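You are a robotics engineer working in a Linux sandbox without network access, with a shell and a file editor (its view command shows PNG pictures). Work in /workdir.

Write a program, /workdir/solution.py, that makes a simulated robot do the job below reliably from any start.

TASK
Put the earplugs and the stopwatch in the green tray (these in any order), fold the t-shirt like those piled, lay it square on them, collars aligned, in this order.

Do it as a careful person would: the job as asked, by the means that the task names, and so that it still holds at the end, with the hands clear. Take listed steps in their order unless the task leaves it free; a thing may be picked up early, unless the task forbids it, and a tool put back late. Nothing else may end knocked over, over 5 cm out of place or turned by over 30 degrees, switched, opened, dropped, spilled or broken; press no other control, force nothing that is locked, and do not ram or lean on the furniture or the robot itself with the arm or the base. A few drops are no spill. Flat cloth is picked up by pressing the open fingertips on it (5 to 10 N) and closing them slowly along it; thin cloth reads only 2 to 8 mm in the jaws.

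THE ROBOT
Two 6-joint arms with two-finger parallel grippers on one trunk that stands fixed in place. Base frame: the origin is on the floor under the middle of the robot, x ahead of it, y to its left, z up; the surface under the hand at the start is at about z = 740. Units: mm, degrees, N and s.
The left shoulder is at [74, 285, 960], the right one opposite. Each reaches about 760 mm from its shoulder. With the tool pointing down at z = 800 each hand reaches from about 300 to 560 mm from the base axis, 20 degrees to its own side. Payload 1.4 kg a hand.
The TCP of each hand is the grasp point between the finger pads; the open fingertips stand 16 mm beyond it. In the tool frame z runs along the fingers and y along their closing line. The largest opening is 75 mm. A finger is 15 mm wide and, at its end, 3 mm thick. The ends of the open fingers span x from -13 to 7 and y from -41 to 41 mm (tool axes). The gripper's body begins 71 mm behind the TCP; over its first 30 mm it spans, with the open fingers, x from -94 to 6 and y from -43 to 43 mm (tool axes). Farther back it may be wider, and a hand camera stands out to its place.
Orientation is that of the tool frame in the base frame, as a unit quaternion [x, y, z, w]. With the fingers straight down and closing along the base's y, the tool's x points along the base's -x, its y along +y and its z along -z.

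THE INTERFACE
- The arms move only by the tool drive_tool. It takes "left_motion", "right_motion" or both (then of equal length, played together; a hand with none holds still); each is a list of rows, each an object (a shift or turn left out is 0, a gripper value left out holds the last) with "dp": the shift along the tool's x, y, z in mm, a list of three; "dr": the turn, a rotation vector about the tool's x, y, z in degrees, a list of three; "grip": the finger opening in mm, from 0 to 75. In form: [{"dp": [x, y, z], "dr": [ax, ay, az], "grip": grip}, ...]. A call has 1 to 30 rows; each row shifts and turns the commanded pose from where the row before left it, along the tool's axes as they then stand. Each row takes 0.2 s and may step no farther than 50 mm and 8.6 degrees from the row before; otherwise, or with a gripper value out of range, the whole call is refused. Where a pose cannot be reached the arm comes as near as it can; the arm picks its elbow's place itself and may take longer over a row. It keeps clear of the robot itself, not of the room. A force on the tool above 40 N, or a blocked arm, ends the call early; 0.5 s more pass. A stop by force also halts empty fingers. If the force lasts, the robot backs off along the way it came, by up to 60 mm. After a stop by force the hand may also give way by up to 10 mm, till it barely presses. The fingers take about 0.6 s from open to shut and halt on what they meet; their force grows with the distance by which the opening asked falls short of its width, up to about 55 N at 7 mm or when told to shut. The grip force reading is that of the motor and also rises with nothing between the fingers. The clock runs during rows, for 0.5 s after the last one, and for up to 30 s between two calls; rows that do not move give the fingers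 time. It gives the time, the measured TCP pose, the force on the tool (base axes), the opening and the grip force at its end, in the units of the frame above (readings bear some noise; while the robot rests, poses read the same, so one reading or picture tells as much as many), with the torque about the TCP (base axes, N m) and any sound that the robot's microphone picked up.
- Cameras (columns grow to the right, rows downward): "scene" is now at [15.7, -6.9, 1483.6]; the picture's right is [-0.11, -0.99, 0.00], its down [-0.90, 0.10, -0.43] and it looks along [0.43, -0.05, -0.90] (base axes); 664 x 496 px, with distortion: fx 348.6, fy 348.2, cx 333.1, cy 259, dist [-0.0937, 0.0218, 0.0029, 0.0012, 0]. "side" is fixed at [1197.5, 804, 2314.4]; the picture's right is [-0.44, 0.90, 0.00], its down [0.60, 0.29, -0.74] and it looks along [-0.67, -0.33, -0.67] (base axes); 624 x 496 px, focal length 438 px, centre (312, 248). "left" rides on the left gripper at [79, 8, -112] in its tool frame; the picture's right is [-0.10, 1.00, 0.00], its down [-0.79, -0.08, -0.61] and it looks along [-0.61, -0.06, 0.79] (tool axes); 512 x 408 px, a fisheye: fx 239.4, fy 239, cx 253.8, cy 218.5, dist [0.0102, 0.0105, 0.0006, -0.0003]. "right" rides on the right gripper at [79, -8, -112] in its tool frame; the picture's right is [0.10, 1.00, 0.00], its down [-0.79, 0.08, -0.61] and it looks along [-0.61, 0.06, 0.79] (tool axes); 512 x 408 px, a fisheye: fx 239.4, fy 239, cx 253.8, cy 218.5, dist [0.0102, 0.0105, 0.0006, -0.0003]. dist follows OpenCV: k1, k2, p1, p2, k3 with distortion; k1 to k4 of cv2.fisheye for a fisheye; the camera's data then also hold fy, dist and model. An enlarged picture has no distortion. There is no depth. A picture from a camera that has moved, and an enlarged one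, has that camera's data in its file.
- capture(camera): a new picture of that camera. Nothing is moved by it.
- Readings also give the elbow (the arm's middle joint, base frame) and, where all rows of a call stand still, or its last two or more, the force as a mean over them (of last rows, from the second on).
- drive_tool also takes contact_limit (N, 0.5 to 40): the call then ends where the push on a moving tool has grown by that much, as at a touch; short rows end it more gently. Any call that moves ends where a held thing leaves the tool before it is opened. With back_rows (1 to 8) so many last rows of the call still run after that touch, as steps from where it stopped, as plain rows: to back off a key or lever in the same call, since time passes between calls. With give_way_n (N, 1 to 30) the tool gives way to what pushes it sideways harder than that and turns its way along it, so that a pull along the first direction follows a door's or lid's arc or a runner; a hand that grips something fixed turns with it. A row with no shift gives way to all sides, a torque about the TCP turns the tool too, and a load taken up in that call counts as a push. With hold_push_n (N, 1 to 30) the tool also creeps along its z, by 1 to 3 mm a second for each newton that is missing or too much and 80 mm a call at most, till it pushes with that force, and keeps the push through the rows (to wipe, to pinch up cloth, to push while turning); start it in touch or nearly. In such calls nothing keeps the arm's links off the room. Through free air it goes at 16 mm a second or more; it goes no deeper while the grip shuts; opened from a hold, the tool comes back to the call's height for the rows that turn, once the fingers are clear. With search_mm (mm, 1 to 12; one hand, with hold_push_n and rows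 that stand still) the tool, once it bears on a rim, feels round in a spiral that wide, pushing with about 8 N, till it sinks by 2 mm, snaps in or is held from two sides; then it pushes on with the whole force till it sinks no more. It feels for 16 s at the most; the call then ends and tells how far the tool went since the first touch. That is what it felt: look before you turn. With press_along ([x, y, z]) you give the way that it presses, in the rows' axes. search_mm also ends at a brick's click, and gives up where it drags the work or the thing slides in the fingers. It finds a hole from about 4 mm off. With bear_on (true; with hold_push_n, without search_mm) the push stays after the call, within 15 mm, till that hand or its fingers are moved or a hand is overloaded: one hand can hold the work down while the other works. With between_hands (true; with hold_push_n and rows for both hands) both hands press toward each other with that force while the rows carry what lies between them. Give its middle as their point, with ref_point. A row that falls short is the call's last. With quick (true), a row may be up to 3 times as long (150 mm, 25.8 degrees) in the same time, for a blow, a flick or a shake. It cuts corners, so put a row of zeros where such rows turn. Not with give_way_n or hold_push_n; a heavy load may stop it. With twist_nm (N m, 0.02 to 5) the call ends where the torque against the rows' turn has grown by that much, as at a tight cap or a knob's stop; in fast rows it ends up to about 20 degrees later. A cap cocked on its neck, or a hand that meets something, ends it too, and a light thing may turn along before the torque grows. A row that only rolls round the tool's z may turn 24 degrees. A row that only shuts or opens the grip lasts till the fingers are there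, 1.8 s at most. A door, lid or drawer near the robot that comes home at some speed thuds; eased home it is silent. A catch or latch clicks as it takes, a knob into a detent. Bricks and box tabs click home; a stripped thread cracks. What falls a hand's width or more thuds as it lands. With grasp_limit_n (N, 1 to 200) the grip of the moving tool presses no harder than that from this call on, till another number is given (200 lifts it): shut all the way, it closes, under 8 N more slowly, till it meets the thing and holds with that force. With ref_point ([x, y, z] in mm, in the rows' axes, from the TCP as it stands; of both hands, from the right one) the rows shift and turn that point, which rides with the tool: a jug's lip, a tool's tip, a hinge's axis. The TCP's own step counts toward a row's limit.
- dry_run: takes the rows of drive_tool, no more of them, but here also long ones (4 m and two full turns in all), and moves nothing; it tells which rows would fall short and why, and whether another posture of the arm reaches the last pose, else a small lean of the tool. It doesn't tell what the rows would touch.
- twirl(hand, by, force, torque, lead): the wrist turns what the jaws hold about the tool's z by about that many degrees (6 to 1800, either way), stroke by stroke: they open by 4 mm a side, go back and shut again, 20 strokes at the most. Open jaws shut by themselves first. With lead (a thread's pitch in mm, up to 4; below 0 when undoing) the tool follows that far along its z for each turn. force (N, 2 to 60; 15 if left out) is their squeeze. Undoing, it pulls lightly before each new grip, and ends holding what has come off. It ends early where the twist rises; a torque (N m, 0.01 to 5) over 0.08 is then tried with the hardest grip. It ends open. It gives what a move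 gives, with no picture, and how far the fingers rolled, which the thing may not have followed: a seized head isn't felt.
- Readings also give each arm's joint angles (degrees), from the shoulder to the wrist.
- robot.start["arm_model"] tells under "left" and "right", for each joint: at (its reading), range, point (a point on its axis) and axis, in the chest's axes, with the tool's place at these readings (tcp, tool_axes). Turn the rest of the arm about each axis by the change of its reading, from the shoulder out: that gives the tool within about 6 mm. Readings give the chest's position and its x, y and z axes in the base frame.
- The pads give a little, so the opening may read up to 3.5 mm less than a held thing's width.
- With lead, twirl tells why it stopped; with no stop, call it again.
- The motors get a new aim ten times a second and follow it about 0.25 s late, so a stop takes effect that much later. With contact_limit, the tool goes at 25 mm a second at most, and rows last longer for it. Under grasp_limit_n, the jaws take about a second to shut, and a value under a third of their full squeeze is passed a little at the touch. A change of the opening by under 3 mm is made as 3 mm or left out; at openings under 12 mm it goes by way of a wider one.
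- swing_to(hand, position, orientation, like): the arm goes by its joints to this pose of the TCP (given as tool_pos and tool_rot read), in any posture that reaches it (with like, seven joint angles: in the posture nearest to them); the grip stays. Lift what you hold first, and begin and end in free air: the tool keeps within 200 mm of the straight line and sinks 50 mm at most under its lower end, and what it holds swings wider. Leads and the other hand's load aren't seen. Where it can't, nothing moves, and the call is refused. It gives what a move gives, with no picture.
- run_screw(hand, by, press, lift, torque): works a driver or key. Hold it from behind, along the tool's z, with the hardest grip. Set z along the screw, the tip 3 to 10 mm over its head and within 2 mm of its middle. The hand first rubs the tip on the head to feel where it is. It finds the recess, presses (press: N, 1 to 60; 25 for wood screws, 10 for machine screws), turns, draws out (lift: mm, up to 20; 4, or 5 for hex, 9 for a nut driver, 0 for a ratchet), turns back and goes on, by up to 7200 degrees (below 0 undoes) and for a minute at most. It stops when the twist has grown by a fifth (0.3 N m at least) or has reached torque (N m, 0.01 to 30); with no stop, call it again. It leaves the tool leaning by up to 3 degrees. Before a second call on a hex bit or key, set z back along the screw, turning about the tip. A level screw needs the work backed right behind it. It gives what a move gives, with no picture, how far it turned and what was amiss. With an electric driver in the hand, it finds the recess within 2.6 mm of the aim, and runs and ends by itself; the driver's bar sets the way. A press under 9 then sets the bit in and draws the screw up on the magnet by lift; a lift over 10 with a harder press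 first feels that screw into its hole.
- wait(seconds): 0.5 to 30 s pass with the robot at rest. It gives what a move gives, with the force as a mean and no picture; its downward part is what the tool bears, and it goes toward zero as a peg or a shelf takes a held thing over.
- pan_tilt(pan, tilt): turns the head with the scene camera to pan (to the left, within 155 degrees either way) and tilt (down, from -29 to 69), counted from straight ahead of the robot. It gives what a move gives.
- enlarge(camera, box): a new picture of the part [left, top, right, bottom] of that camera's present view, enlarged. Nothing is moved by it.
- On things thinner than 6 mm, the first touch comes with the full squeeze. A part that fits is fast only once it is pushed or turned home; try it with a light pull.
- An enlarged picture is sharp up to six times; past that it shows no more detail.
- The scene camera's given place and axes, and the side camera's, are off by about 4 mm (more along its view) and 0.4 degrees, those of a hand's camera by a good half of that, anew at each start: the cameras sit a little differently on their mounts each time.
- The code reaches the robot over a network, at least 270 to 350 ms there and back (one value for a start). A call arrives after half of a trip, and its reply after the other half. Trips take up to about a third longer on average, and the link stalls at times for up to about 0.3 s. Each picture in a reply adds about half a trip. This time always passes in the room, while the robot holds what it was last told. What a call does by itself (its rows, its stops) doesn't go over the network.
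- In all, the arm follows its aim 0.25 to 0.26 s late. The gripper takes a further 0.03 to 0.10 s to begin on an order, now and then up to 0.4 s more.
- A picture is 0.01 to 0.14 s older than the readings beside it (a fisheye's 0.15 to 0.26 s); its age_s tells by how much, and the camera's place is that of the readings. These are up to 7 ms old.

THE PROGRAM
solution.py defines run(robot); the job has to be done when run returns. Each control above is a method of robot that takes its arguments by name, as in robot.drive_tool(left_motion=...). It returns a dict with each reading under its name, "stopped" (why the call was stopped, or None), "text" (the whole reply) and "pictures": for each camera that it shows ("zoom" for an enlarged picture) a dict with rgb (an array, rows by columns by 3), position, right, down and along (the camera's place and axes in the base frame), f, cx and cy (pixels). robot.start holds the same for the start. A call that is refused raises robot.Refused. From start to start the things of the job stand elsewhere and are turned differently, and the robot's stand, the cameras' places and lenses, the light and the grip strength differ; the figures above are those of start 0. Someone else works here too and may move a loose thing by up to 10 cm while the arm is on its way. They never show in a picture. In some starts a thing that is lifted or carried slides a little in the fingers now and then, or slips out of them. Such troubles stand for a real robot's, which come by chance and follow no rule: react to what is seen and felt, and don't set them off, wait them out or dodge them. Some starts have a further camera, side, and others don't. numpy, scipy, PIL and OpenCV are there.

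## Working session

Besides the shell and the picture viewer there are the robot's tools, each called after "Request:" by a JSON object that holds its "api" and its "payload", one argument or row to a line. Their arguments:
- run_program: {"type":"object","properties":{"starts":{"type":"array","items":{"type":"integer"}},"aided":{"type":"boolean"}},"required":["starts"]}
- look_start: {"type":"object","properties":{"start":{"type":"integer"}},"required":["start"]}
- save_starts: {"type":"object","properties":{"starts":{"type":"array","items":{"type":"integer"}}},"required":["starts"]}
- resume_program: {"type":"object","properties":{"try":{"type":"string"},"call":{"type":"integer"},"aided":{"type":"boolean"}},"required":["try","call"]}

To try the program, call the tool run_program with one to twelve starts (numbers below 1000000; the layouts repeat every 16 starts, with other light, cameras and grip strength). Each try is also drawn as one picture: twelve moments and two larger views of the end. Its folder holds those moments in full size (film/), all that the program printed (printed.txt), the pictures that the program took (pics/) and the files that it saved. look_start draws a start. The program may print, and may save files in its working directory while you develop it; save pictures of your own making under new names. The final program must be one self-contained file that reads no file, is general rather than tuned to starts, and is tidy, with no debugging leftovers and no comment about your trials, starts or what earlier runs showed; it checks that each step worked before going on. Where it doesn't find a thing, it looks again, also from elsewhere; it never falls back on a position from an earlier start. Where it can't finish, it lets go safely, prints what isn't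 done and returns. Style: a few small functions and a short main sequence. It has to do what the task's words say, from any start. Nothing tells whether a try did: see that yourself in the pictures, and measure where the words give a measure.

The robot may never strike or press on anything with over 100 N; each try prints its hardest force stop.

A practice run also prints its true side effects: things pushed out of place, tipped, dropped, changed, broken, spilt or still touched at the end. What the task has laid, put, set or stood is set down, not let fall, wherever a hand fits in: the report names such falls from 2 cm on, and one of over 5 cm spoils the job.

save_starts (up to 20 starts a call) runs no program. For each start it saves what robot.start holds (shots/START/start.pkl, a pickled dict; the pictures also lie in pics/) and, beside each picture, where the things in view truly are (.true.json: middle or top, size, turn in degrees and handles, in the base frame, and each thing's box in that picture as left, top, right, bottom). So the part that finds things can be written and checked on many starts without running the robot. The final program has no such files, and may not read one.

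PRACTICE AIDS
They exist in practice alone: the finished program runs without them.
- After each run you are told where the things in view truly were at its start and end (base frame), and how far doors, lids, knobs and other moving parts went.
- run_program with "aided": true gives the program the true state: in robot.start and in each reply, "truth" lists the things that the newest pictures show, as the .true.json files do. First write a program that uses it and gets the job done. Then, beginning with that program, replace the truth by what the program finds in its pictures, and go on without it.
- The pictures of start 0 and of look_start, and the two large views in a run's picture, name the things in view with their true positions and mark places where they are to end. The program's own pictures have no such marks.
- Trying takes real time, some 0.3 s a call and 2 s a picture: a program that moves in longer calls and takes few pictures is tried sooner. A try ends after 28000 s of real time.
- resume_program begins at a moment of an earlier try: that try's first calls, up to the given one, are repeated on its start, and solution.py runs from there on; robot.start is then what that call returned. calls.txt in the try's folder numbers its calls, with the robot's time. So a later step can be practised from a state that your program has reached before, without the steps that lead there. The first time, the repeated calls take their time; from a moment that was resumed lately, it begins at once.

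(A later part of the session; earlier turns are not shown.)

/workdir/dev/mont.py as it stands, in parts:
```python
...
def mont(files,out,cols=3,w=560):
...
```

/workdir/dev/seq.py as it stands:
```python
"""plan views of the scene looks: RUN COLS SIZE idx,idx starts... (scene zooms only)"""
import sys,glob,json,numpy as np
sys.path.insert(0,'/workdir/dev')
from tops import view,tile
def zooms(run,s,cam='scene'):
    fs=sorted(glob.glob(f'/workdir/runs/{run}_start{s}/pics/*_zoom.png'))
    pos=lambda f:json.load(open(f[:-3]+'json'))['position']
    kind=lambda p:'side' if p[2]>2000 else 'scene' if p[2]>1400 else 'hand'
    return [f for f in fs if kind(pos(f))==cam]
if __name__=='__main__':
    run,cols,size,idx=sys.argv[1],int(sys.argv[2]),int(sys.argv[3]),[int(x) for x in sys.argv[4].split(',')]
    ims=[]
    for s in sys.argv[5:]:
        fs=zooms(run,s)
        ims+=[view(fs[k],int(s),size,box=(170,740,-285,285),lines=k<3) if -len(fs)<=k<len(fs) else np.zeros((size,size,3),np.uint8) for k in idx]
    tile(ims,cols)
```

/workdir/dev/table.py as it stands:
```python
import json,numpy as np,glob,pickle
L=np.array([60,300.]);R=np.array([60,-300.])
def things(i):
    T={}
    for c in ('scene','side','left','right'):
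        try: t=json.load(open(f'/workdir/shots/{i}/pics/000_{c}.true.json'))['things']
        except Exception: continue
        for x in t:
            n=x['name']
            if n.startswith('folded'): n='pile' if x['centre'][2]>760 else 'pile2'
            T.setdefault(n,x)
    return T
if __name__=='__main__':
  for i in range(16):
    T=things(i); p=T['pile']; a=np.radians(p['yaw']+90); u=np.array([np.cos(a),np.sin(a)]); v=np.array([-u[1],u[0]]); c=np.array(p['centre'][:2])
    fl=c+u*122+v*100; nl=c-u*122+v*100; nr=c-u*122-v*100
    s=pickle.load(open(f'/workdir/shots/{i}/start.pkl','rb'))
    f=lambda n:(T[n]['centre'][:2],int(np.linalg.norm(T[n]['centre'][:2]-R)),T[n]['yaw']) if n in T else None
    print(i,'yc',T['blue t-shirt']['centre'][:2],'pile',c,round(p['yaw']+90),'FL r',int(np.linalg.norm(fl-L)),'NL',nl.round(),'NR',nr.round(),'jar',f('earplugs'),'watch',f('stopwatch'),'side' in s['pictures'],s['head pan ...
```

```bash
cd /workdir/dev; cat core.py
```

```text
import time, json, re
import numpy as np
import cv2
from scipy.spatial.transform import Rotation

HANDS = ('left', 'right')
BASE = {'left': np.array([60., 300., 960.]), 'right': np.array([60., -300., 960.])}
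X, Y, UP = np.eye(3)
TIP = np.array([-3., 0., 16.])
WRIST = TIP + [44., 0., 166.3]
LOW = np.array([-140., -88., -90., -72., -86., -116.])
HIGH = np.array([140., 118., 159., 99.5, 86., 116.])
TABLE = 740.
CLOTH = 742.
STIFF = np.array([80., 80., 80., 10., 10., 10.])
PLAY = np.array([.45, 1.2, .9, 1.1, .8, .8])
OBSTACLES = []


def unit(deg):
    a = np.radians(deg)
    return np.stack([np.cos(a), np.sin(a), 0 * a], -1)


def heading(d):
    return np.degrees(np.arctan2(d[..., 1], d[..., 0]))


def turn(axis, deg=1.):
    return Rotation.from_rotvec(axis * np.asarray(deg, float)[..., None], degrees=True).as_matrix()


def rotvec(m):
    return Rotation.from_matrix(m).as_rotvec(degrees=True)


def angle(a, b):
    return np.degrees(np.arccos(((a * b).sum((-2, -1)) / 2 - .5).clip(-1, 1)))


def between(a, b, share):
    return a @ turn(rotvec(a.T @ b), share)


def tool(yaw=0, lean=0):
    return turn(UP, yaw) @ turn(Y, 180 - lean)


def inverse(hand, tip, rot):
    m = rot.reshape(-1, 3, 3)
    w = tip - m @ WRIST - BASE[hand]
    out = unit(heading(w))
    x, z = m[:, :, 0], m[:, :, 2]
    pitch = np.arctan2(-z[:, 2], (z * out).sum(1))
    a, b = (w * out).sum(1) - 20 - 74 * np.cos(pitch), w[:, 2] + 74 * np.sin(pitch)
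    span = np.hypot(a, b)
    bend = np.arccos(np.clip((span ** 2 - 264 ** 2 - 252.2 ** 2) / (2 * 264 * 252.2), -1, 1))
    shoulder = np.arctan2(a, b) - np.arctan2(252.2 * np.sin(bend), 264 + 252.2 * np.cos(bend))
    x0 = -out * np.sin(pitch)[:, None] - UP * np.cos(pitch)[:, None]
    roll = np.arctan2((np.cross(z, x0) * x).sum(1), (x0 * x).sum(1))
    sway = np.arcsin((z * np.cross(UP, out)).sum(1).clip(-1, 1))
    q = np.c_[heading(w), np.degrees(np.c_[shoulder, bend, np.pi / 2 + pitch - shoulder - bend, sway, roll])]
    return q, np.minimum(np.minimum(q - LOW, HIGH - q).min(1), (516 - span) * .4)


def solve(hand, tip, rot):
    return inverse(hand, np.asarray(tip, float), rot)[0][0]


def forward(hand, q):
    q = np.atleast_2d(q)
    out = unit(q[:, 0])
    points = [BASE[hand] + 20 * out]
    for length, slope in zip((264, 252.2, 74), np.radians(np.cumsum(q[:, 1:4], 1)).T):
        points.append(points[-1] + length * (out * np.sin(slope)[:, None] + UP * np.cos(slope)[:, None]))
    rot = turn(UP, q[:, 0]) @ turn(Y, q[:, 1:4].sum(1)) @ turn(X, -q[:, 4]) @ turn(UP, q[:, 5])
    return points[-1] + rot @ WRIST, rot, np.stack(points, 1)


def hull(opening):
    g = opening / 2
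    rings = [(16, -13, 7, g + 3.5), (-10, -34, 7, g + 8.5), (-37, -55, 7, g + 12.5), (-59, -94, 7, 62), (-85, -94, 7, 43), (-109, -90, 15, 32), (-174, -76, -12, 32)]
    body = [(x, y, z) for z, near, far, half in rings for x in (near, far) for y in (-half, half)]
    camera = [(x, y, z) for x in (66, 98) for y in (-16, 16) for z in (-130, -98)]
    return np.array(body + camera + [(35, 0, -112)]) - TIP


def clearance(tip, rot, opening=45, deep=0):
    """Least distance (mm) of the hand from the robot's plate, the table and known things."""
    x, y, z = np.moveaxis(rot.reshape(-1, 3, 3) @ hull(opening).T + np.reshape(tip, (-1, 3, 1)), 1, 0)
    room = np.maximum(np.maximum(x - 164, np.abs(y) - 440), z - deep - 867).min(1)
    x, y, z = x[:, 8:], y[:, 8:], z[:, 8:]
    room = np.minimum(room, z.min(1) - TABLE - 8)
    for centre, half, top in OBSTACLES:
        room = np.minimum(room, np.maximum(np.maximum(np.abs(x - centre[0]) - half[0], np.abs(y - centre[1]) - half[1]), z - top).min(1))
    return room


def pick(hand, tip, rots, cost, margin=6, quiet=False, other=None, opening=45, deep=0):
    q, room = inverse(hand, tip, rots)
    short = np.maximum(margin - room, 0) + np.maximum(6 - clearance(tip, rots, opening, deep), 0)
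    if other is not None:
        cost = cost + 3 * np.maximum(46 - apart(**{hand: q, HANDS[hand == 'left']: other}), 0)
    i = int(np.argmin(20 * short + cost))
    if short[i] > 3 and not quiet:
        print('SHORT', hand, np.round(tip), round(short[i], 1))
    return rots[i]


def level(hand, tip, yaw, lean=0, twist=2., either=True, **kw):
    """Posture with both fingertips equally high and the elbow well bent, as near as can be to tool(yaw, lean)."""
    off, leans = (g.ravel() for g in np.meshgrid(np.arange(-180, 180, 4.), np.arange(-60, 61, 2.)))
    rots = tool(yaw + off, leans)
    q = inverse(hand, tip, rots)[0]
    off = np.abs((off + 90) % 180 - 90 if either else off)
    return pick(hand, tip, rots, np.hypot(twist * off, leans - lean) + .05 * np.abs(q[:, 5]) + 1.5 * np.maximum(55 - q[:, 2], 0), deep=28, **kw)


_g = np.random.default_rng(0).normal(size=(2500, 3))
_g *= (120 * np.linspace(0, 1, len(_g)) ** .7 / np.linalg.norm(_g, axis=1))[:, None]
NEAR = [turn(_g), turn(_g[::5], .2), turn(_g[::5], .05)]


def near(hand, tip, like, **kw):
    """Posture that reaches tip and is least turned from like."""
    best = like
    for i, turns in enumerate(NEAR):
        rots = turns @ best
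        best = pick(hand, tip, rots, angle(rots, like), quiet=i < 2, **kw)
    return best


def tell(m):
    z = m[:, 2]
    return 'y%.0f l%.0f t%.0f' % (np.degrees(np.arctan2(-m[0, 1], m[1, 1])), np.degrees(np.arccos(-z[2].clip(-1, 1))), heading(z))


def jacobian(hand, q):
    tips = forward(hand, q + np.r_[np.zeros((1, 6)), np.eye(6) * .01])[0]
    return (tips[1:] - tips[0]).T / np.radians(.01) / 1000


def pressing(hand, q, force):
    """Joint aim with which the soft arm presses down at q with this force."""
    return q + np.degrees(-force * jacobian(hand, q)[2] / STIFF)


PARK = {'left': (np.array([250., 550, 930]), tool(50)), 'right': (np.array([220., -620, 930]), tool(-60))}
LOG = []


class Arms:
    def __init__(self, robot):
        self.robot, self.last = robot, robot.start
        self.aim = {h: solve(h, *self.pose(h)) for h in HANDS}

    def pose(self, h):
        rot = Rotation.from_quat(self.last[h + '_tool_rot']).as_matrix()
        return self.last[h + '_tool_pos'] + rot @ TIP, rot

    def goal(self, h):
        tip, rot, _ = forward(h, self.aim[h])
        return tip[0], rot[0]

    def joints(self, h):
        return solve(h, *self.pose(h))

    def steered(self, h, q):
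        """Joint aim that brings the sticky joints from where they are to q."""
        now = self.joints(h)
        lag, way = self.aim[h] - now, np.sign(q - now)
        return np.where(np.abs(q - now) < .1, self.aim[h], q + np.where(way * lag > .5 * PLAY, lag, way * PLAY))

    def travel(self, goals, **more):
        """Moves the hands to their joint aims in the order that keeps the arms farthest apart."""
        def room(order):
            at, least = dict(self.aim), 55
            for step in order:
                least = min(least, apart(**{h: np.linspace(at[h], step.get(h, at[h]), 12) for h in HANDS}).min())
                at.update(step)
            return least
        singly = [{h: q} for h, q in goals.items()]
        order = max([goals], singly, singly[::-1], key=room)
        if room(order) < 36: print('travel', round(room(order)), end=' ')
        return self.go(*[{**step, **more} for step in order], {'rows': 1}, tag='travel')

    def gap(self, h):
        return self.last[h + '_finger_gap']

    def swing(self, h, tip, rot):
        self.last = self.robot.swing_to(hand=h, position=(tip - rot @ TIP).tolist(), orientation=Rotation.from_matrix(rot).as_quat().tolist())
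        self.aim[h] = solve(h, tip, rot)

    def rows(self, station, hands):
        """The rows that lead from the present aims to the station's, which become the aims."""
        n = station.get('rows', 1)
        for h in hands:
            tips, rots, _ = forward(h, np.linspace(self.aim[h], station.get(h, self.aim[h]), 9))
            shift = np.linalg.norm(np.diff(tips, axis=0), axis=1).max() / station.get('step', 44)
            n = max(n, int(np.ceil(8 * max(shift, angle(rots[:-1], rots[1:]).max() / 8.2))))
        rows = {}
        for h in hands:
            tips, rots, _ = forward(h, np.linspace(self.aim[h], station.get(h, self.aim[h]), n + 1))
            steps = zip(np.diff(tips - rots @ TIP, axis=0), rots, rots[1:])
            rows[h] = [{'dp': (a.T @ dp).tolist(), 'dr': rotvec(a.T @ b).tolist()} for dp, a, b in steps]
            if 'grip' in station and h in station:
                rows[h][0]['grip'] = float(station['grip'])
            self.aim[h] = station.get(h, self.aim[h])
        return [{h: rows[h][i] for h in hands} for i in range(n)]

    def go(self, *stations, tag='', **options):
        """Each station maps hands to joint aims; it may also hold 'grip', 'step' (mm a row) and 'rows'."""
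        hands = [h for h in HANDS if any(h in s for s in stations)]
        rows = [(i, row) for i, s in enumerate(stations) for row in self.rows(s, hands)]
        for k in range(0, len(rows), 30):
            part = rows[k:k + 30]
            self.last = self.robot.drive_tool(**{h + '_motion': [row[h] for _, row in part] for h in hands}, **options)
            short = re.search(r'out of reach.*?row (\d+)', self.last['text'])
            if self.last['stopped'] or short:
                print('STOP', tag, self.last['stopped'], [l[:5] + l[-110:] for l in self.last['text'].split('\n') if 'out of reach' in l])
                self.aim.update({h: self.joints(h) for h in hands})
                rest = stations[part[min(int(short[1]), len(part)) - 1][0] + 1:] if short else ()
                if any(h in s for s in rest for h in HANDS):
                    self.go(*rest, tag=tag, **options)
                return False
        for h in hands:
            LOG.append(dict(tag=tag, h=h, t=self.last['time_s'], wall=time.time(), aim=self.aim[h].tolist(), q=self.joints(h).tolist(), F=self.last[h + '_force'], gap=self.gap(h)))
        json.dump(LOG, open('log.json', 'w'))
        return True


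def project(pic, points):
    d = np.asarray(points, float) - pic['position']
    x, y, z = d @ pic['right'], d @ pic['down'], d @ pic['along']
    k = pic.get('dist')
    if pic.get('model') == 'fisheye':
        r = np.hypot(x, y) + 1e-9
        t = np.arctan2(r, z)
        s = t * (1 + k[0] * t ** 2 + k[1] * t ** 4 + k[2] * t ** 6 + k[3] * t ** 8) / r
        u, v = x * s, y * s
    else:
        u, v = x / z, y / z
        if k is not None:
            r2 = u * u + v * v
            s = 1 + k[0] * r2 + k[1] * r2 ** 2 + k[4] * r2 ** 3
            u, v = u * s + 2 * k[2] * u * v + k[3] * (r2 + 2 * u * u), v * s + k[2] * (r2 + 2 * v * v) + 2 * k[3] * u * v
    return np.stack([pic['f'] * u + pic['cx'], pic.get('fy', pic['f']) * v + pic['cy']], -1)


def zoom(robot, pic, name, lo, hi):
    pts = np.array([[x, y, z] for x in (lo[0], hi[0]) for y in (lo[1], hi[1]) for z in (lo[2], hi[2])])
    uv = project(pic, pts); h, w = pic['rgb'].shape[:2]
    a = np.clip(uv.min(0), 0, [w, h]); b = np.clip(uv.max(0), 0, [w, h])
    return robot.enlarge(camera=name, box=[int(a[0]), int(a[1]), int(b[0]), int(b[1])])['pictures']['zoom']


def plan_view(pic, z, centre, half, res=1.):
    """The picture laid on the level z: colours and base-frame xy of a square grid."""
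    g = np.arange(-half, half, res)
    xy = np.stack(np.meshgrid(centre[0] - g, centre[1] - g, indexing='ij'), -1)
    uv = project(pic, np.dstack([xy, np.full(xy.shape[:2], z)])).astype(np.float32)
    return cv2.remap(cv2.GaussianBlur(pic['rgb'], (0, 0), .7), uv[..., 0], uv[..., 1], cv2.INTER_LINEAR).astype(np.float32), xy


def blue(rgb):
    r, g, b = np.moveaxis(rgb, -1, 0)
    return cv2.morphologyEx((((b - r) / (b + r + 12) > .2) & (b > g)).astype(np.uint8), cv2.MORPH_OPEN, np.ones((3, 3))) > 0


def extreme(points, direction, depth=2.5):
    d = points @ direction[:2]
    return points[d > d.max() - depth].mean(0)


def truth_of(r, name):
    things = r['truth']['things'] if isinstance(r['truth'], dict) else r['truth']
    return sorted([t for t in things if t['name'] == name], key=lambda t: -t['centre'][2])[0]


def shirt_frame(r):
    c = np.array(truth_of(r, 'blue t-shirt')['own_corners'])
    o = (c[0] + c[1]) / 2
    v = (c[1] - c[0]) * [1, 1, 0]; v /= np.linalg.norm(v)
    u = np.cross(v, UP)
    return lambda a, b, z=0: o + u * a + v * b + UP * z


PANS = [-6.4, 8.4, -4.6, 3.4, -3.8, -7.3, 1.7, 8.2, 16.3, 11.7, 4.4, 1.9, -2.1, -4.3, -9.1, -2.3]


BALLS = np.array([(-44, 0, -130), (-44, 0, -90), (-70, 25, -70), (-70, -25, -70), (-15, 25, -70), (-15, -25, -70), (-15, 20, -25), (-15, -20, -25), (-3, 20, 5), (-3, -20, 5), (82, 0, -115), (40, 0, -113)]) - TIP
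RADII = np.array([50] * 5 + [58] + [50] * 4 + [52] * 2 + [40] * 2 + [28] * 4 + [22, 22, 12, 12, 24, 10])


def apart(left, right):
    def balls(h, q):
        t, r, p = forward(h, q); f = np.linspace(0, 1, 6)[:-1, None]
        return np.concatenate([p[:, :1] + (p[:, 1:2] - p[:, :1]) * f, p[:, 1:2] + (p[:, 2:3] - p[:, 1:2]) * f, p[:, 2:], t[:, None] + BALLS @ r.transpose(0, 2, 1)], 1).astype(np.float32)
    a, b = balls('left', left), balls('right', right)
    d2 = (a * a).sum(-1)[:, :, None] + (b * b).sum(-1)[:, None] - 2 * a @ b.transpose(0, 2, 1)
    return (np.sqrt(d2.clip(0)) - RADII[:, None] - RADII).min((1, 2))
```

```bash
cd /workdir/dev; cat see.py e10.py
```

```text
from scipy.ndimage import map_coordinates
from scipy.optimize import least_squares

GRID = np.stack(np.meshgrid(np.arange(140., 860, 1.5), np.arange(-700., 700, 1.5), indexing='ij'), -1)


def plan(pic, z):
    """The picture's colours at the places of GRID on the level z."""
    uv = project(pic, np.dstack([GRID, np.full(GRID.shape[:2], z)])).astype(np.float32)
    return cv2.remap(cv2.GaussianBlur(pic['rgb'], (0, 0), .6), uv[..., 0], uv[..., 1], cv2.INTER_LINEAR).astype(np.float32)


def patches(mask, least=0):
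    n, label, stats, _ = cv2.connectedComponentsWithStats(mask.astype(np.uint8), connectivity=4)
    return [label == i for i in np.argsort(-stats[:, 4]) if i and stats[i, 4] * 2.25 >= least]


def filled(mask):
    from scipy.ndimage import binary_fill_holes
    return binary_fill_holes(mask)


def disc(radius):
    return cv2.getStructuringElement(cv2.MORPH_ELLIPSE, (2 * radius + 1,) * 2)


def shirt_mask(pic):
    return filled(cv2.morphologyEx(patches(blue(plan(pic, 744)))[0].astype(np.uint8), cv2.MORPH_CLOSE, disc(4)))


def rays(pic, uv):
    p = (uv - [pic['cx'], pic['cy']]) / [pic['f'], pic['fy']]
    seen = t = np.linalg.norm(p, axis=1) + 1e-9
    for _ in range(6):
        t = seen / np.polyval(np.r_[pic['dist'][::-1], 1], t * t)
    return np.c_[p * (np.sin(t) / seen)[:, None], np.cos(t)] @ np.array([pic['right'], pic['down'], pic['along']])


def hand_error(pic, tip, mask):
    """Shift and turn of the true hand against its reading, from the shirt's outline in the hand's picture."""
    rgb = cv2.GaussianBlur(pic['rgb'], (0, 0), .8).astype(np.float32)
    cloth = cv2.morphologyEx(blue(rgb).astype(np.uint8), cv2.MORPH_CLOSE, disc(6))
    red = rgb[..., 0]
    bare = (cloth == 0) & (red > .5 * np.percentile(red[cloth == 0], 85))
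    rim = (cloth > cv2.erode(cloth, disc(1))) & (cv2.dilate(bare.astype(np.uint8), disc(3)) > 0)
    d = rays(pic, np.argwhere(rim)[:, ::-1].astype(float))
    m = mask.astype(np.uint8)
    field = 1.5 * cv2.GaussianBlur(cv2.distanceTransform(1 - m, cv2.DIST_L2, 5) - cv2.distanceTransform(m, cv2.DIST_L2, 5), (0, 0), 1).astype(float)

    def landing(e):
        r = turn(e[3:])
        eye, ray = tip + e[:3] + r @ (pic['position'] - tip), d @ r.T
        far = (744 - eye[2]) / np.minimum(ray[:, 2], -.05)
        p = eye[:2] + far[:, None] * ray[:, :2]
        return p, map_coordinates(field, ((p - GRID[0, 0]) / 1.5).T, order=1, mode='nearest'), far

    p, off, far = landing(np.zeros(6))
    keep = (far < 520) & (d[:, 2] < -.3) & (p[:, 0] > 150) & (np.abs(off) < 15 + .12 * far)
    d, weight = d[keep], 240 * np.sqrt(-d[keep, 2]) / far[keep]
    if len(d) < 60:
        return None
    e, spread = np.zeros(6), np.array([7, 7, 6, 3, 3, 3])
    for scale in (12, 8, 5, 3, 2, 2, 1.5, 1.5, 1.5):
        miss = landing(e)[1] * weight
        slope = np.stack([landing(e + step)[1] * weight - miss for step in np.eye(6) * .2], 1) / .2
        trust = .1 / (scale ** 2 + miss ** 2) / (1 + (miss / scale / 3) ** 2)
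        info = slope.T * trust @ slope + np.diag(1. / spread ** 2)
        e = e - np.linalg.solve(info, slope.T @ (trust * miss) + e / spread ** 2)
    return e, len(d), (np.abs(landing(e)[1] * weight) < 2).mean(), np.sqrt(np.diag(np.linalg.inv(info))), landing(e)[0]


SIDES = {'left': 1, 'right': -1}


def at_z(p, z=CLOTH):
    return np.array([p[0], p[1], z])


def look(robot, pic, all=False):
    blues = patches(blue(plan(zoom(robot, pic, 'scene', (170, -400, 740), (790, 420, 740)), 744)) & ~PILE[0])
    if all:
        return sum(b for b in blues[:4] if b.sum() > 800) > 0
    return filled(cv2.morphologyEx(blues[0].astype(np.uint8), cv2.MORPH_CLOSE, disc(4)))


PILE = [None]


def flat_frame(mask):
    pts = GRID[mask]
    v = Y
    for _ in range(3):
        u = np.cross(v, UP)
        left, right = (extreme(pts, .26 * u + s * v) for s in (1, -1))
        v = unit(heading(left - right))
    u = np.cross(v, UP)
    return at_z((left + right) / 2) - 386 * u, u, v, np.linalg.norm(left - right) / 2


def edge(mask, u, v, lo=.06, hi=.88):
    """Line fitted to the outline on the side v: a point, its direction and the worst stray."""
    pts = GRID[mask]
    a, b = pts @ u[:2], pts @ v[:2]
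    cuts = a.min() + np.linspace(lo, hi, 30) * np.ptp(a)
    side = np.array([b[np.abs(a - c) < 2].max() for c in cuts])
    k = np.polyfit(cuts, side, 1)
    d = u + k[0] * v
    return at_z(u * cuts.mean() + v * side.mean()), d / np.linalg.norm(d), np.abs(side - np.polyval(k, cuts)).max()


def rim(mask, u, v, along):
    """The outline's point on the side v, that far along u."""
    pts = GRID[mask]
    off = np.abs(pts @ u[:2] - along)
    return at_z(u * along + v * (pts[off < off.min() + 6] @ v[:2]).max())


def with_hem(mask, o, u):
    """The outline carried on behind the robot's plate, down to the hem."""
    v = np.cross(UP, u)
    a, b = (GRID - o[:2]) @ u[:2], GRID @ v[:2]
    band = mask & (a > 30) & (a < max(40, a[mask].min() + 10))
    return mask & (a > 30) | (a > 0) & (a <= 30) & (b > b[band].min()) & (b < b[band].max())


def box(mask, u):
    """Middle, direction, length and width of a folded shape that lies roughly along u."""
    for _ in range(2):
        v = np.cross(UP, u)
        (pl, ul, sl), (pr, ur, sr) = edge(mask, u, v, .1, .85), edge(mask, u, -v, .1, .85)
        u = unit(heading(ul + ur))
    v = np.cross(UP, u)
    along = GRID[mask] @ u[:2]
    print('box', round(heading(u)), 'w', round((pl - pr) @ v), 'l', round(np.ptp(along)), 'taper', round(heading(ul) - heading(ur), 1), 'stray', round(sl), round(sr))
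    return at_z(u * (along.max() + along.min()) / 2 + v * ((pl + pr) @ v) / 2), u, np.ptp(along), (pl - pr) @ v


def postures(tips, likes, **kw):
    """Joint angles for each hand's tip, turned as little as can be from its liked posture."""
    q = {}
    for h in 2 * sorted(tips, reverse=True):
        if h not in q or len(q) == 2 and apart(**q)[0] < 44:
            q[h] = solve(h, tips[h], near(h, tips[h], likes[h], other=q.get(HANDS[h == 'left']), **kw))
    return q


def path(a, tips, ends=None, step=35, opening=10):
    """Stations that lead each hand's fingertips along its points, turning evenly to the end posture."""
    rot = lambda h, q: forward(h, q)[1][0]
    q, lead, stations = {h: a.joints(h) for h in tips}, dict.fromkeys(tips, 0), []
    end = postures({h: p[-1] for h, p in tips.items()}, {h: (ends or {}).get(h, rot(h, q[h])) for h in tips}, opening=opening)
    n = len(next(iter(tips.values())))
    for i in range(n):
        was, q = q, postures({h: tips[h][i] for h in tips}, {h: between(rot(h, q[h]), rot(h, end[h]), 1 / (n - i)) for h in tips}, opening=opening)
        lead = {h: np.clip(lead[h] + 2 * (q[h] - was[h]), -PLAY, PLAY) for h in tips}
        stations.append({'step': step, **{h: q[h] + lead[h] for h in tips}})
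        if len(tips) == 2 and apart(**q)[0] < 36: print('apart', i, round(apart(**q)[0]), end=' ')
        for h in tips:
            if angle(rot(h, was[h]), rot(h, q[h])) > 45: print('JUMP', h, i, round(angle(rot(h, was[h]), rot(h, q[h]))), end=' ')
    return stations


def register(robot, a, h, mask):
    r = hand_error(robot.capture(camera=h)['pictures'][h], a.pose(h)[0], mask)
    if r is None or r[2] < .6:
        print('REG', r and round(r[2], 2), end=' ')
    return r[0] if r and r[2] > .4 else np.zeros(6)


def leaning(yaw, lean, toward):
    return turn(np.cross(unit(toward), UP), lean) @ tool(yaw)


def stances(spots, yaws, leans={}, **kw):
    rots, other = {}, None
    for h in [*spots, *spots]:
        rots[h] = level(h, spots[h], yaws[h], leans.get(h, 0), other=other, twist=3, **kw)
        other = solve(h, spots[h], rots[h])
    return rots



def pinch(robot, a, mask, held, outs, rots, opening, sweep=0, force=7):
    hands = list(held)
    spots = {h: held[h] + outs[h] * opening / 2 for h in hands}
    high = postures({h: spots[h] + UP * 90 for h in hands}, rots)
    if len(hands) == 2:
        least = apart(**{h: solve(h, spots[h], rots[h]) for h in hands})[0]
        if least < 42: print('stance apart', round(least), end=' ')
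    a.travel(high, grip=opening)
    err = {h: register(robot, a, h, mask) for h in hands}
    touch = {h: spots[h] - err[h][:3] + UP * (1 + 9 * np.hypot(*rots[h][:2, 2])) for h in hands}
    for h in hands:
        fixed = turn(-.7 * err[h][3:]) @ rots[h]
        other = [solve(o, touch[o], rots[o]) for o in hands if o != h]
        rots[h] = near(h, touch[h], fixed, opening=opening, deep=28, margin=3, other=other[0] if other else None)
    above = lambda h, z: solve(h, touch[h] + UP * z, rots[h])
    a.go({**{h: above(h, 26) for h in hands}, 'step': 30}, tag='hover')
    a.go({**{h: a.steered(h, above(h, 16)) for h in hands}, 'rows': 2}, tag='low')
    low = {h: (a.pose(h)[0] - touch[h]).round() for h in hands}
    land = {h: a.steered(h, above(h, min(-1, low[h][2] - 4))) for h in hands}
    a.go({**land, 'rows': 2}, {**{h: land[h] + pressing(h, above(h, 0), force) - above(h, 0) for h in hands}, 'rows': 2}, tag='press')
    for h in hands:
        print(h[0], tell(rots[h]), 'e', *err[h][:3].round().astype(int), 'at', *(a.pose(h)[0] - touch[h]).round().astype(int), 'F', round(a.last[h + '_force'][2]), end=' | ')
        robot.capture(camera=h)
    inward = {h: solve(h, touch[h] - outs[h] * sweep * opening / 2, rots[h]) - above(h, 0) for h in hands}
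    a.go(*[{**{h: a.aim[h] + inward[h] * (1 - g / opening) + [0, 0, 0, 0, 0, .3 * (-1) ** i] for h in hands}, 'grip': g} for i, g in enumerate([*np.linspace(opening, 13, 6)[1:], 0, 0, 0])], tag='close')
    print('gap', *[a.gap(h) for h in hands], end=' ')
    return {h: err[h][:3] for h in hands}


def straddle(held, outs, opening, leans={}, yaws=None):
    spots = {h: held[h] + outs[h] * opening / 2 for h in held}
    return stances(spots, yaws or {h: heading(outs[h]) - 90 for h in held}, leans, either=not yaws)


def release(robot, a, tips, opening=35, away={}, rise=10):
    hands = list(tips)
    print('end', *[' '.join(map(str, (tell(a.pose(h)[1]), *(a.pose(h)[0] - tips[h][-1]).round().astype(int), a.gap(h), '|'))) for h in hands])
    poses = {h: a.pose(h) for h in hands}
    a.go({**{h: a.aim[h] + [0, 0, 0, 0, 0, .5] for h in hands}, 'grip': opening, 'rows': 3},
         *path(a, {h: [p + UP * rise + away.get(h, 0), p + away.get(h, 0) + UP * 90] for h, (p, r) in poses.items()}, opening=opening), tag='away')
    a.travel({h: solve(h, *PARK[h]) for h in hands})


def arc(start, end, height, n=8):
    t = np.radians(np.linspace(0, 180, n + 1)[1:])[:, None]
    return start + (end - start) * (1 - np.cos(t)) / 2 + UP * height * np.sin(t)


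def peek(robot, p, r=170):
    if 'side' in robot.start['pictures']:
        zoom(robot, robot.start['pictures']['side'], 'side', p - [r * .6, r * .6, r], p + [r * .6, r * .6, r])


def fold_sleeve(robot, a, mask, h, o, u, span, P):
    s, opening = SIDES[h], 40
    w = s * np.cross(UP, u)
    out = unit(heading(w) + 28 * s)
    tip = at_z(extreme(GRID[mask], .26 * u + w))
    held = tip + s * np.cross(UP, out) * 24 - out * 24
    err = pinch(robot, a, with_hem(mask, o, u), {h: held}, {h: out}, straddle({h: held}, {h: out}, opening), opening)[h]
    d = (held - tip) @ w + span - P['fold']
    tips = {h: arc(held + out * opening / 2, held - w * (2 * d - 5) + u * P['du'] + UP * 18, P['high'] * d - 9) - err}
    a.go(*path(a, tips, {h: turn(UP, -45 * s) @ a.pose(h)[1]}), tag='flap')
    release(robot, a, tips, rise=25)


def pair(way, across, err):
    return {h: np.array(way) + s * across - err[h] for h, s in SIDES.items()}


def turn_over(robot, a, mask, pic, o, span, tray_edge, P):
    p, u, stray = edge(mask, X, Y)
    v, opening, bite = np.cross(UP, u), 42, 24
    top = (GRID[mask] @ u[:2]).max()
    cuff = at_z(extreme(GRID[mask], .26 * u - v))
    reach = (p - cuff) @ v
    print('edge', round(reach - span), round(heading(u), 1), round(stray), end=' ')
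    outs = dict.fromkeys(HANDS, v)
    held = {h: rim(mask, u, v, top - w) - v * bite for h, w in (('left', 100), ('right', 415))}
    err = pinch(robot, a, mask, held, outs, straddle(held, outs, opening), opening)
    mid, across = (held['left'] + held['right']) / 2, (held['left'] - held['right']) / 2
    across = u * (across @ u + 4)
    mid = mid + v * ((p - mid) @ v - bite)
    shift = np.array([min(0, 668 - top), 270 - mid[1], 0])
    raised = 40 + max(0, 270 - tray_edge + 50)
    lead = [mid + v * 20 + UP * 15] + [mid + shift * f + UP * (40 + (raised - 40) * f) for f in (.33, .67, 1)]
    a.go(*path(a, pair(lead, across, err)), tag='pull')
    seen = GRID[look(robot, pic, True)]
    seen = seen[(np.abs(seen @ u[:2] - (cuff + shift) @ u) < 70) & (seen[:, 1] > cuff[1] - 20)]
    moved = (at_z(extreme(seen, .26 * u - v)) - cuff) @ v
    print('pull', *shift[:2].round(), 'moved', round(moved), end=' ')
    fold = (cuff @ v + moved) + span - P['second']
    page = reach - span + P['second'] - bite
    hinge = lead[-1] + v * (fold - lead[-1] @ v)
    hinge[2] = CLOTH
    way = [hinge + (v * y + UP * z * P['height']) * page for y, z in ((.45, .75), (.15, .95), (-.15, .95), (-.45, .7), (-.75, .38))] + [hinge - v * (page + P['more']) + UP * 18]
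    tips = pair(way, across, err)
    a.go(*path(a, tips, {'right': turn(u, 20) @ a.pose('right')[1]}), tag='page')
    release(robot, a, tips, rise=25)


def lay_on_pile(robot, a, mask, goal, to, P):
    (pl, ul, sl), (pr, ur, sr) = edge(mask, X, Y, .35, .88), edge(mask, X, -Y, .35, .88)
    u = unit(heading(ul + ur))
    v, opening = np.cross(UP, u), P['bite'] + 20
    pts = GRID[mask]
    top = (pts @ u[:2]).max()
    neck = [at_z(extreme(pts, u + .12 * s * v)) for s in (1, -1)]
    print('strip', round((pl - pr) @ v), round(heading(ul), 1), round(heading(ur), 1), round(sl), round(sr), 'top', round(top), 'off', round((neck[0] + neck[1] - pl - pr) @ v / 2), end=' ')
    outs = {h: s * v for h, s in SIDES.items()}
    held = {h: rim(mask, u, outs[h], top - P['down']) - outs[h] * P['bite'] for h in HANDS}
    rots = straddle(held, outs, opening, yaws=dict.fromkeys(HANDS, heading(u)))
    err = pinch(robot, a, mask, held, outs, rots, opening, P['sweep'])
    mid, half = (held['left'] + held['right']) / 2, (held['left'] - held['right']) @ v / 2 + P['taut']
    hang = 500 - P['down']
    last = np.cross(UP, to)
    fold = goal - to * 122
    def tips(way):
        out = {h: np.array([p + s * w * half for p, w in way]) - err[h] for h, s in SIDES.items()}
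        for i, p in enumerate(out['left']):
            back = np.array([-.3, .9, -.3]) * max(0, np.linalg.norm(p - BASE['left']) - 776) / .97
            out['left'][i] += back; out['right'][i] += back
        return out
    def likes(pitch, left, right):
        return {h: turn(UP, heading(to)) @ turn(X, roll) @ tool(0, pitch) for h, roll in (('left', -left), ('right', right))}
    up = [(mid - u * x + UP * z, v) for x, z in ((0, 20), (25, 110), (75, 210), (135, 310), (190, 410), (215, hang + 55))]
    start = fold + to * 250 + UP * (hang + 18)
    over = [(up[-1][0] + (start - up[-1][0]) * f, unit(heading(v) + (heading(last) - heading(v)) * f)) for f in (.2, .4, .6, .75, .9, 1)]
    collar = 244 - P['down']
    back = [(fold + to * x + UP * (collar + 12 + x + lead), last) for x, lead in ((228, 0), (185, 6), (135, 10), (85, 12), (45, 10), (P['turn'], 0))]
    ahead = [(fold + to * x + UP * z, last) for x, z in ((P['turn'] + 8, collar - 15), (65, collar - 48), (105, collar - 88), (150, collar - 135), (collar, 18))]
    a.go(*path(a, tips(up), dict.fromkeys(HANDS, tool(heading(u), 65)), 40), tag='lift')
    peek(robot, up[-1][0] - UP * 230, 270)
    a.go(*path(a, tips(over), likes(65, 60, 0), 35), {'rows': 2}, tag='carry')
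    print('over', *[' '.join(map(str, (tell(a.pose(h)[1]), *(a.pose(h)[0] - tips(over)[h][-1]).round().astype(int), a.gap(h), '|'))) for h in HANDS], end=' ')
    peek(robot, start - UP * 230, 270)
    a.go(*path(a, tips(back), likes(40, 45, 0), 30), tag='back')
    peek(robot, goal + UP * 100)
    a.go(*path(a, tips(ahead), likes(35, 45, 20), 30), tag='ahead')
    release(robot, a, tips(ahead), 36, {h: s * last * 12 for h, s in SIDES.items()})


def work(robot):
    a = Arms(robot)
    k = PANS.index(robot.start['head pan, tilt'][0])
    pile = truth_of(robot.start, 'folded blue t-shirt')
    pu = unit(pile['yaw'] + 90)
    d = GRID - pile['centre'][:2]
    PILE[0] = (np.abs(d @ pu[:2]) < 150) & (d @ np.cross(UP, pu)[:2] < 112)
    OBSTACLES.append((np.array(pile['centre'][:2]), np.array([130, 120]), 785))
    i = [0, 4, 9, 2, 7, 3, 13, 12, 6, 5, 15, 11].index(k)
    P = {'fold': (102, 106)[i // 6], 'du': (10, 14)[i % 2], 'high': .55, 'second': (100, 108)[i // 2 % 2], 'more': 12, 'height': (.8, 1)[i // 3 % 2],
         'sweep': (0, .7)[(i + i // 2) % 2], 'bite': (24, 34)[(i + i // 4) % 2], 'down': (42, 54)[i // 4 % 2], 'taut': 6, 'turn': 25}
    print(*[f'{k}={v}' for k, v in P.items()])
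    for h in HANDS:
        a.swing(h, *PARK[h])
    robot.pan_tilt(pan=0, tilt=62)
    pic = robot.capture(camera='scene')['pictures']['scene']
    mask = look(robot, pic)
    o, u, v, span = flat_frame(mask)
    print('len', round((GRID[mask] @ u[:2]).max() - o @ u), 'span', round(span), end=' ')
    fold_sleeve(robot, a, mask, 'left', o, u, span, P)
    turn_over(robot, a, look(robot, pic), pic, o, span, o[1] + 9 + 330, P)
    lay_on_pile(robot, a, look(robot, pic), at_z(pile['centre'], 783), pu, P)
    c = np.array(pile['centre'])
    zoom(robot, pic, 'scene', c - [170, 170, 30], c + [170, 170, 30])


def run(robot):
    try:
        work(robot)
    except Exception:
        import traceback
        print('Error', traceback.format_exc()[-300:])
```

View /workdir/view/a.png

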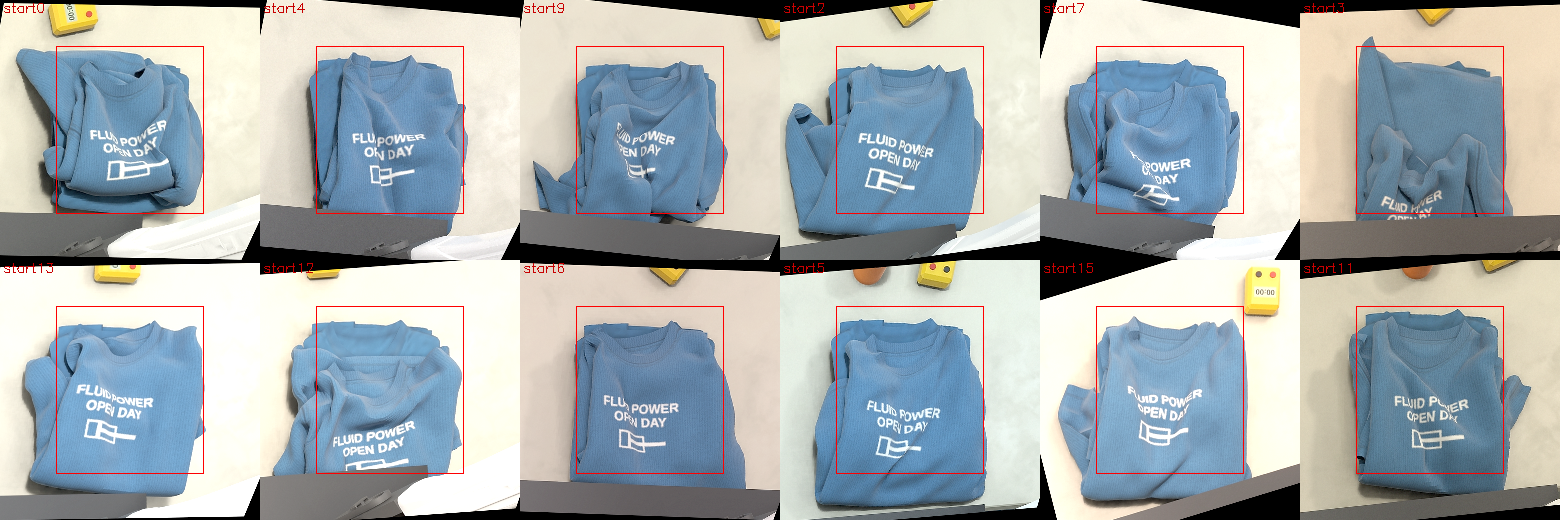

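```bash
cd /workdir/dev; cat mont.py; cat tops.py; for s in 0 4 9 2 7 3 13 12 6 5 15 11; do echo -n "$s: "; ls /workdir/runs/012_start$s/pics | grep zoom.png | tr '\n' ' '; echo; done; python3 seq.py 012 6 260 3 0 4 9 2 7 3 13 12 6 5 15 11
```

```text
import sys,cv2,numpy as np
def mont(files,out,cols=3,w=560):
    ims=[]
    for f in files:
        i=cv2.imread(f) if isinstance(f,str) else f
        i=cv2.resize(i,(w,int(w*i.shape[0]/i.shape[1])),interpolation=cv2.INTER_AREA if w<i.shape[1] else cv2.INTER_CUBIC)
        if isinstance(f,str): cv2.putText(i,f.split('/')[-3][:12]+' '+f.split('/')[-1][:-4],(4,14),0,0.5,(0,0,255),1)
        ims.append(i)
    h=max(i.shape[0] for i in ims)
    ims=[np.pad(i,((0,h-i.shape[0]),(0,0),(0,0))) for i in ims]
    while len(ims)%cols: ims.append(np.zeros_like(ims[0]))
    cv2.imwrite(out,np.vstack([np.hstack(ims[k:k+cols]) for k in range(0,len(ims),cols)]))
if __name__=='__main__':
    mont(sys.argv[3:],'/workdir/view/a.png',int(sys.argv[1]),int(sys.argv[2]))
"""plan views of scene zooms: python3 tops.py RUN starts... [-k idx,idx] """
import sys,glob,cv2,numpy as np
sys.path.insert(0,'/workdir/dev')
from cam import load,project
from table import things
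def view(f,i,size=400,box=(150,760,-305,305),lines=True,z=744):
    T=things(i%16); c=np.array(T['blue t-shirt']['own_corners']); o=(c[0]+c[1])/2; v=(c[1]-c[0])*[1,1,0]; v/=np.linalg.norm(v); u=np.cross(v,[0,0,1.])
    yc=T['blue t-shirt']['centre'][1]; s=(box[1]-box[0])/size
    X,Y=np.meshgrid(np.arange(box[1],box[0],-s),np.arange(box[3],box[2],-s)+yc,indexing='ij')
    pic=load(f); uv=project(pic,np.stack([X,Y,0*X+z],-1)).astype(np.float32)
    im=cv2.remap(cv2.GaussianBlur(pic['rgb'],(0,0),.6),uv[...,0],uv[...,1],cv2.INTER_LINEAR)[:,:,::-1]
    im=np.clip((im/255.)**.8*270,0,255).astype(np.uint8).copy()
    if lines:
        for sg in (1,-1):
            for a in range(0,500,16):
                p=o+u*a+v*105*sg; cv2.circle(im,(int((box[3]+yc-p[1])/s),int((box[1]-p[0])/s)),1,(0,0,255),-1)
    cv2.putText(im,f.split('/')[-3][4:]+' '+f.split('/')[-1][:3],(3,12),0,.45,(0,0,200)); return im
def tile(ims,cols,out='/workdir/view/a.png'):
    h=max(i.shape[0] for i in ims);w=max(i.shape[1] for i in ims)
    ims=[cv2.copyMakeBorder(i,0,h-i.shape[0],0,w-i.shape[1],0) for i in ims]; ims+= [ims[0]*0]*(-len(ims)%cols)
    cv2.imwrite(out,np.vstack([np.hstack(ims[k:k+cols]) for k in range(0,len(ims),cols)]))
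if __name__=='__main__':
    run,cols,size,idx=sys.argv[1],int(sys.argv[2]),int(sys.argv[3]),[int(x) for x in sys.argv[4].split(',')]
    ims=[]
    for s in sys.argv[5:]:
        fs=sorted(glob.glob(f'/workdir/runs/{run}_start{s}/pics/*_zoom.png'))
        ims+=[view(fs[k],int(s),size) for k in idx if -len(fs)<=k<len(fs)]
    tile(ims,cols)
0: 006_zoom.png 021_zoom.png 035_zoom.png 041_zoom.png 055_zoom.png 058_zoom.png 060_zoom.png 068_zoom.png 
4: 005_zoom.png 020_zoom.png 034_zoom.png 040_zoom.png 054_zoom.png 056_zoom.png 059_zoom.png 067_zoom.png 
9: 005_zoom.png 019_zoom.png 033_zoom.png 039_zoom.png 053_zoom.png 055_zoom.png 058_zoom.png 065_zoom.png 
2: 005_zoom.png 020_zoom.png 034_zoom.png 040_zoom.png 054_zoom.png 057_zoom.png 059_zoom.png 067_zoom.png 
7: 005_zoom.png 020_zoom.png 036_zoom.png 042_zoom.png 056_zoom.png 059_zoom.png 062_zoom.png 070_zoom.png 
3: 005_zoom.png 019_zoom.png 033_zoom.png 039_zoom.png 053_zoom.png 055_zoom.png 058_zoom.png 069_zoom.png 
13: 005_zoom.png 020_zoom.png 034_zoom.png 040_zoom.png 054_zoom.png 057_zoom.png 060_zoom.png 067_zoom.png 
12: 005_zoom.png 020_zoom.png 035_zoom.png 041_zoom.png 055_zoom.png 058_zoom.png 061_zoom.png 069_zoom.png 
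6: 005_zoom.png 019_zoom.png 034_zoom.png 040_zoom.png 054_zoom.png 057_zoom.png 059_zoom.png 066_zoom.png 
5: 005_zoom.png 020_zoom.png 034_zoom.png 040_zoom.png 054_zoom.png 057_zoom.png 060_zoom.png 067_zoom.png 
15: 005_zoom.png 019_zoom.png 034_zoom.png 040_zoom.png 054_zoom.png 057_zoom.png 060_zoom.png 071_zoom.png 
11: 005_zoom.png 020_zoom.png 034_zoom.png 040_zoom.png 054_zoom.png 057_zoom.png 060_zoom.png 066_zoom.png 
```

View /workdir/view/a.png

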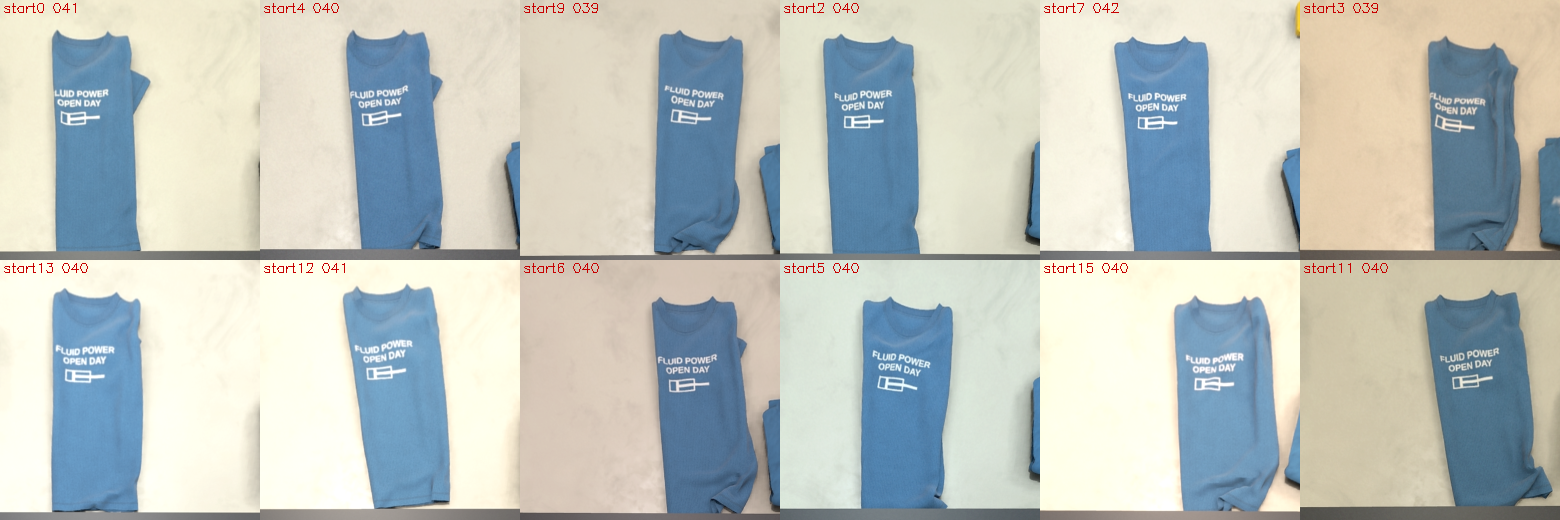

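```bash
cd /workdir/dev; cat > peeks.py <<'E'
"""raw zooms: RUN COLS W idx,idx starts..."""
import sys,glob
from mont import mont
run,cols,w,idx=sys.argv[1],int(sys.argv[2]),int(sys.argv[3]),[int(x) for x in sys.argv[4].split(',')]
fs=[]
for s in sys.argv[5:]:
    z=sorted(glob.glob(f'/workdir/runs/{run}_start{s}/pics/*_zoom.png')); fs+=[z[k] for k in idx if -len(z)<=k<len(z)]
mont(fs,'/workdir/view/a.png',cols,w)
E
python3 peeks.py 012 6 300 4,5,6 0 4 9 2 13 6
```

```text
(no output)
```

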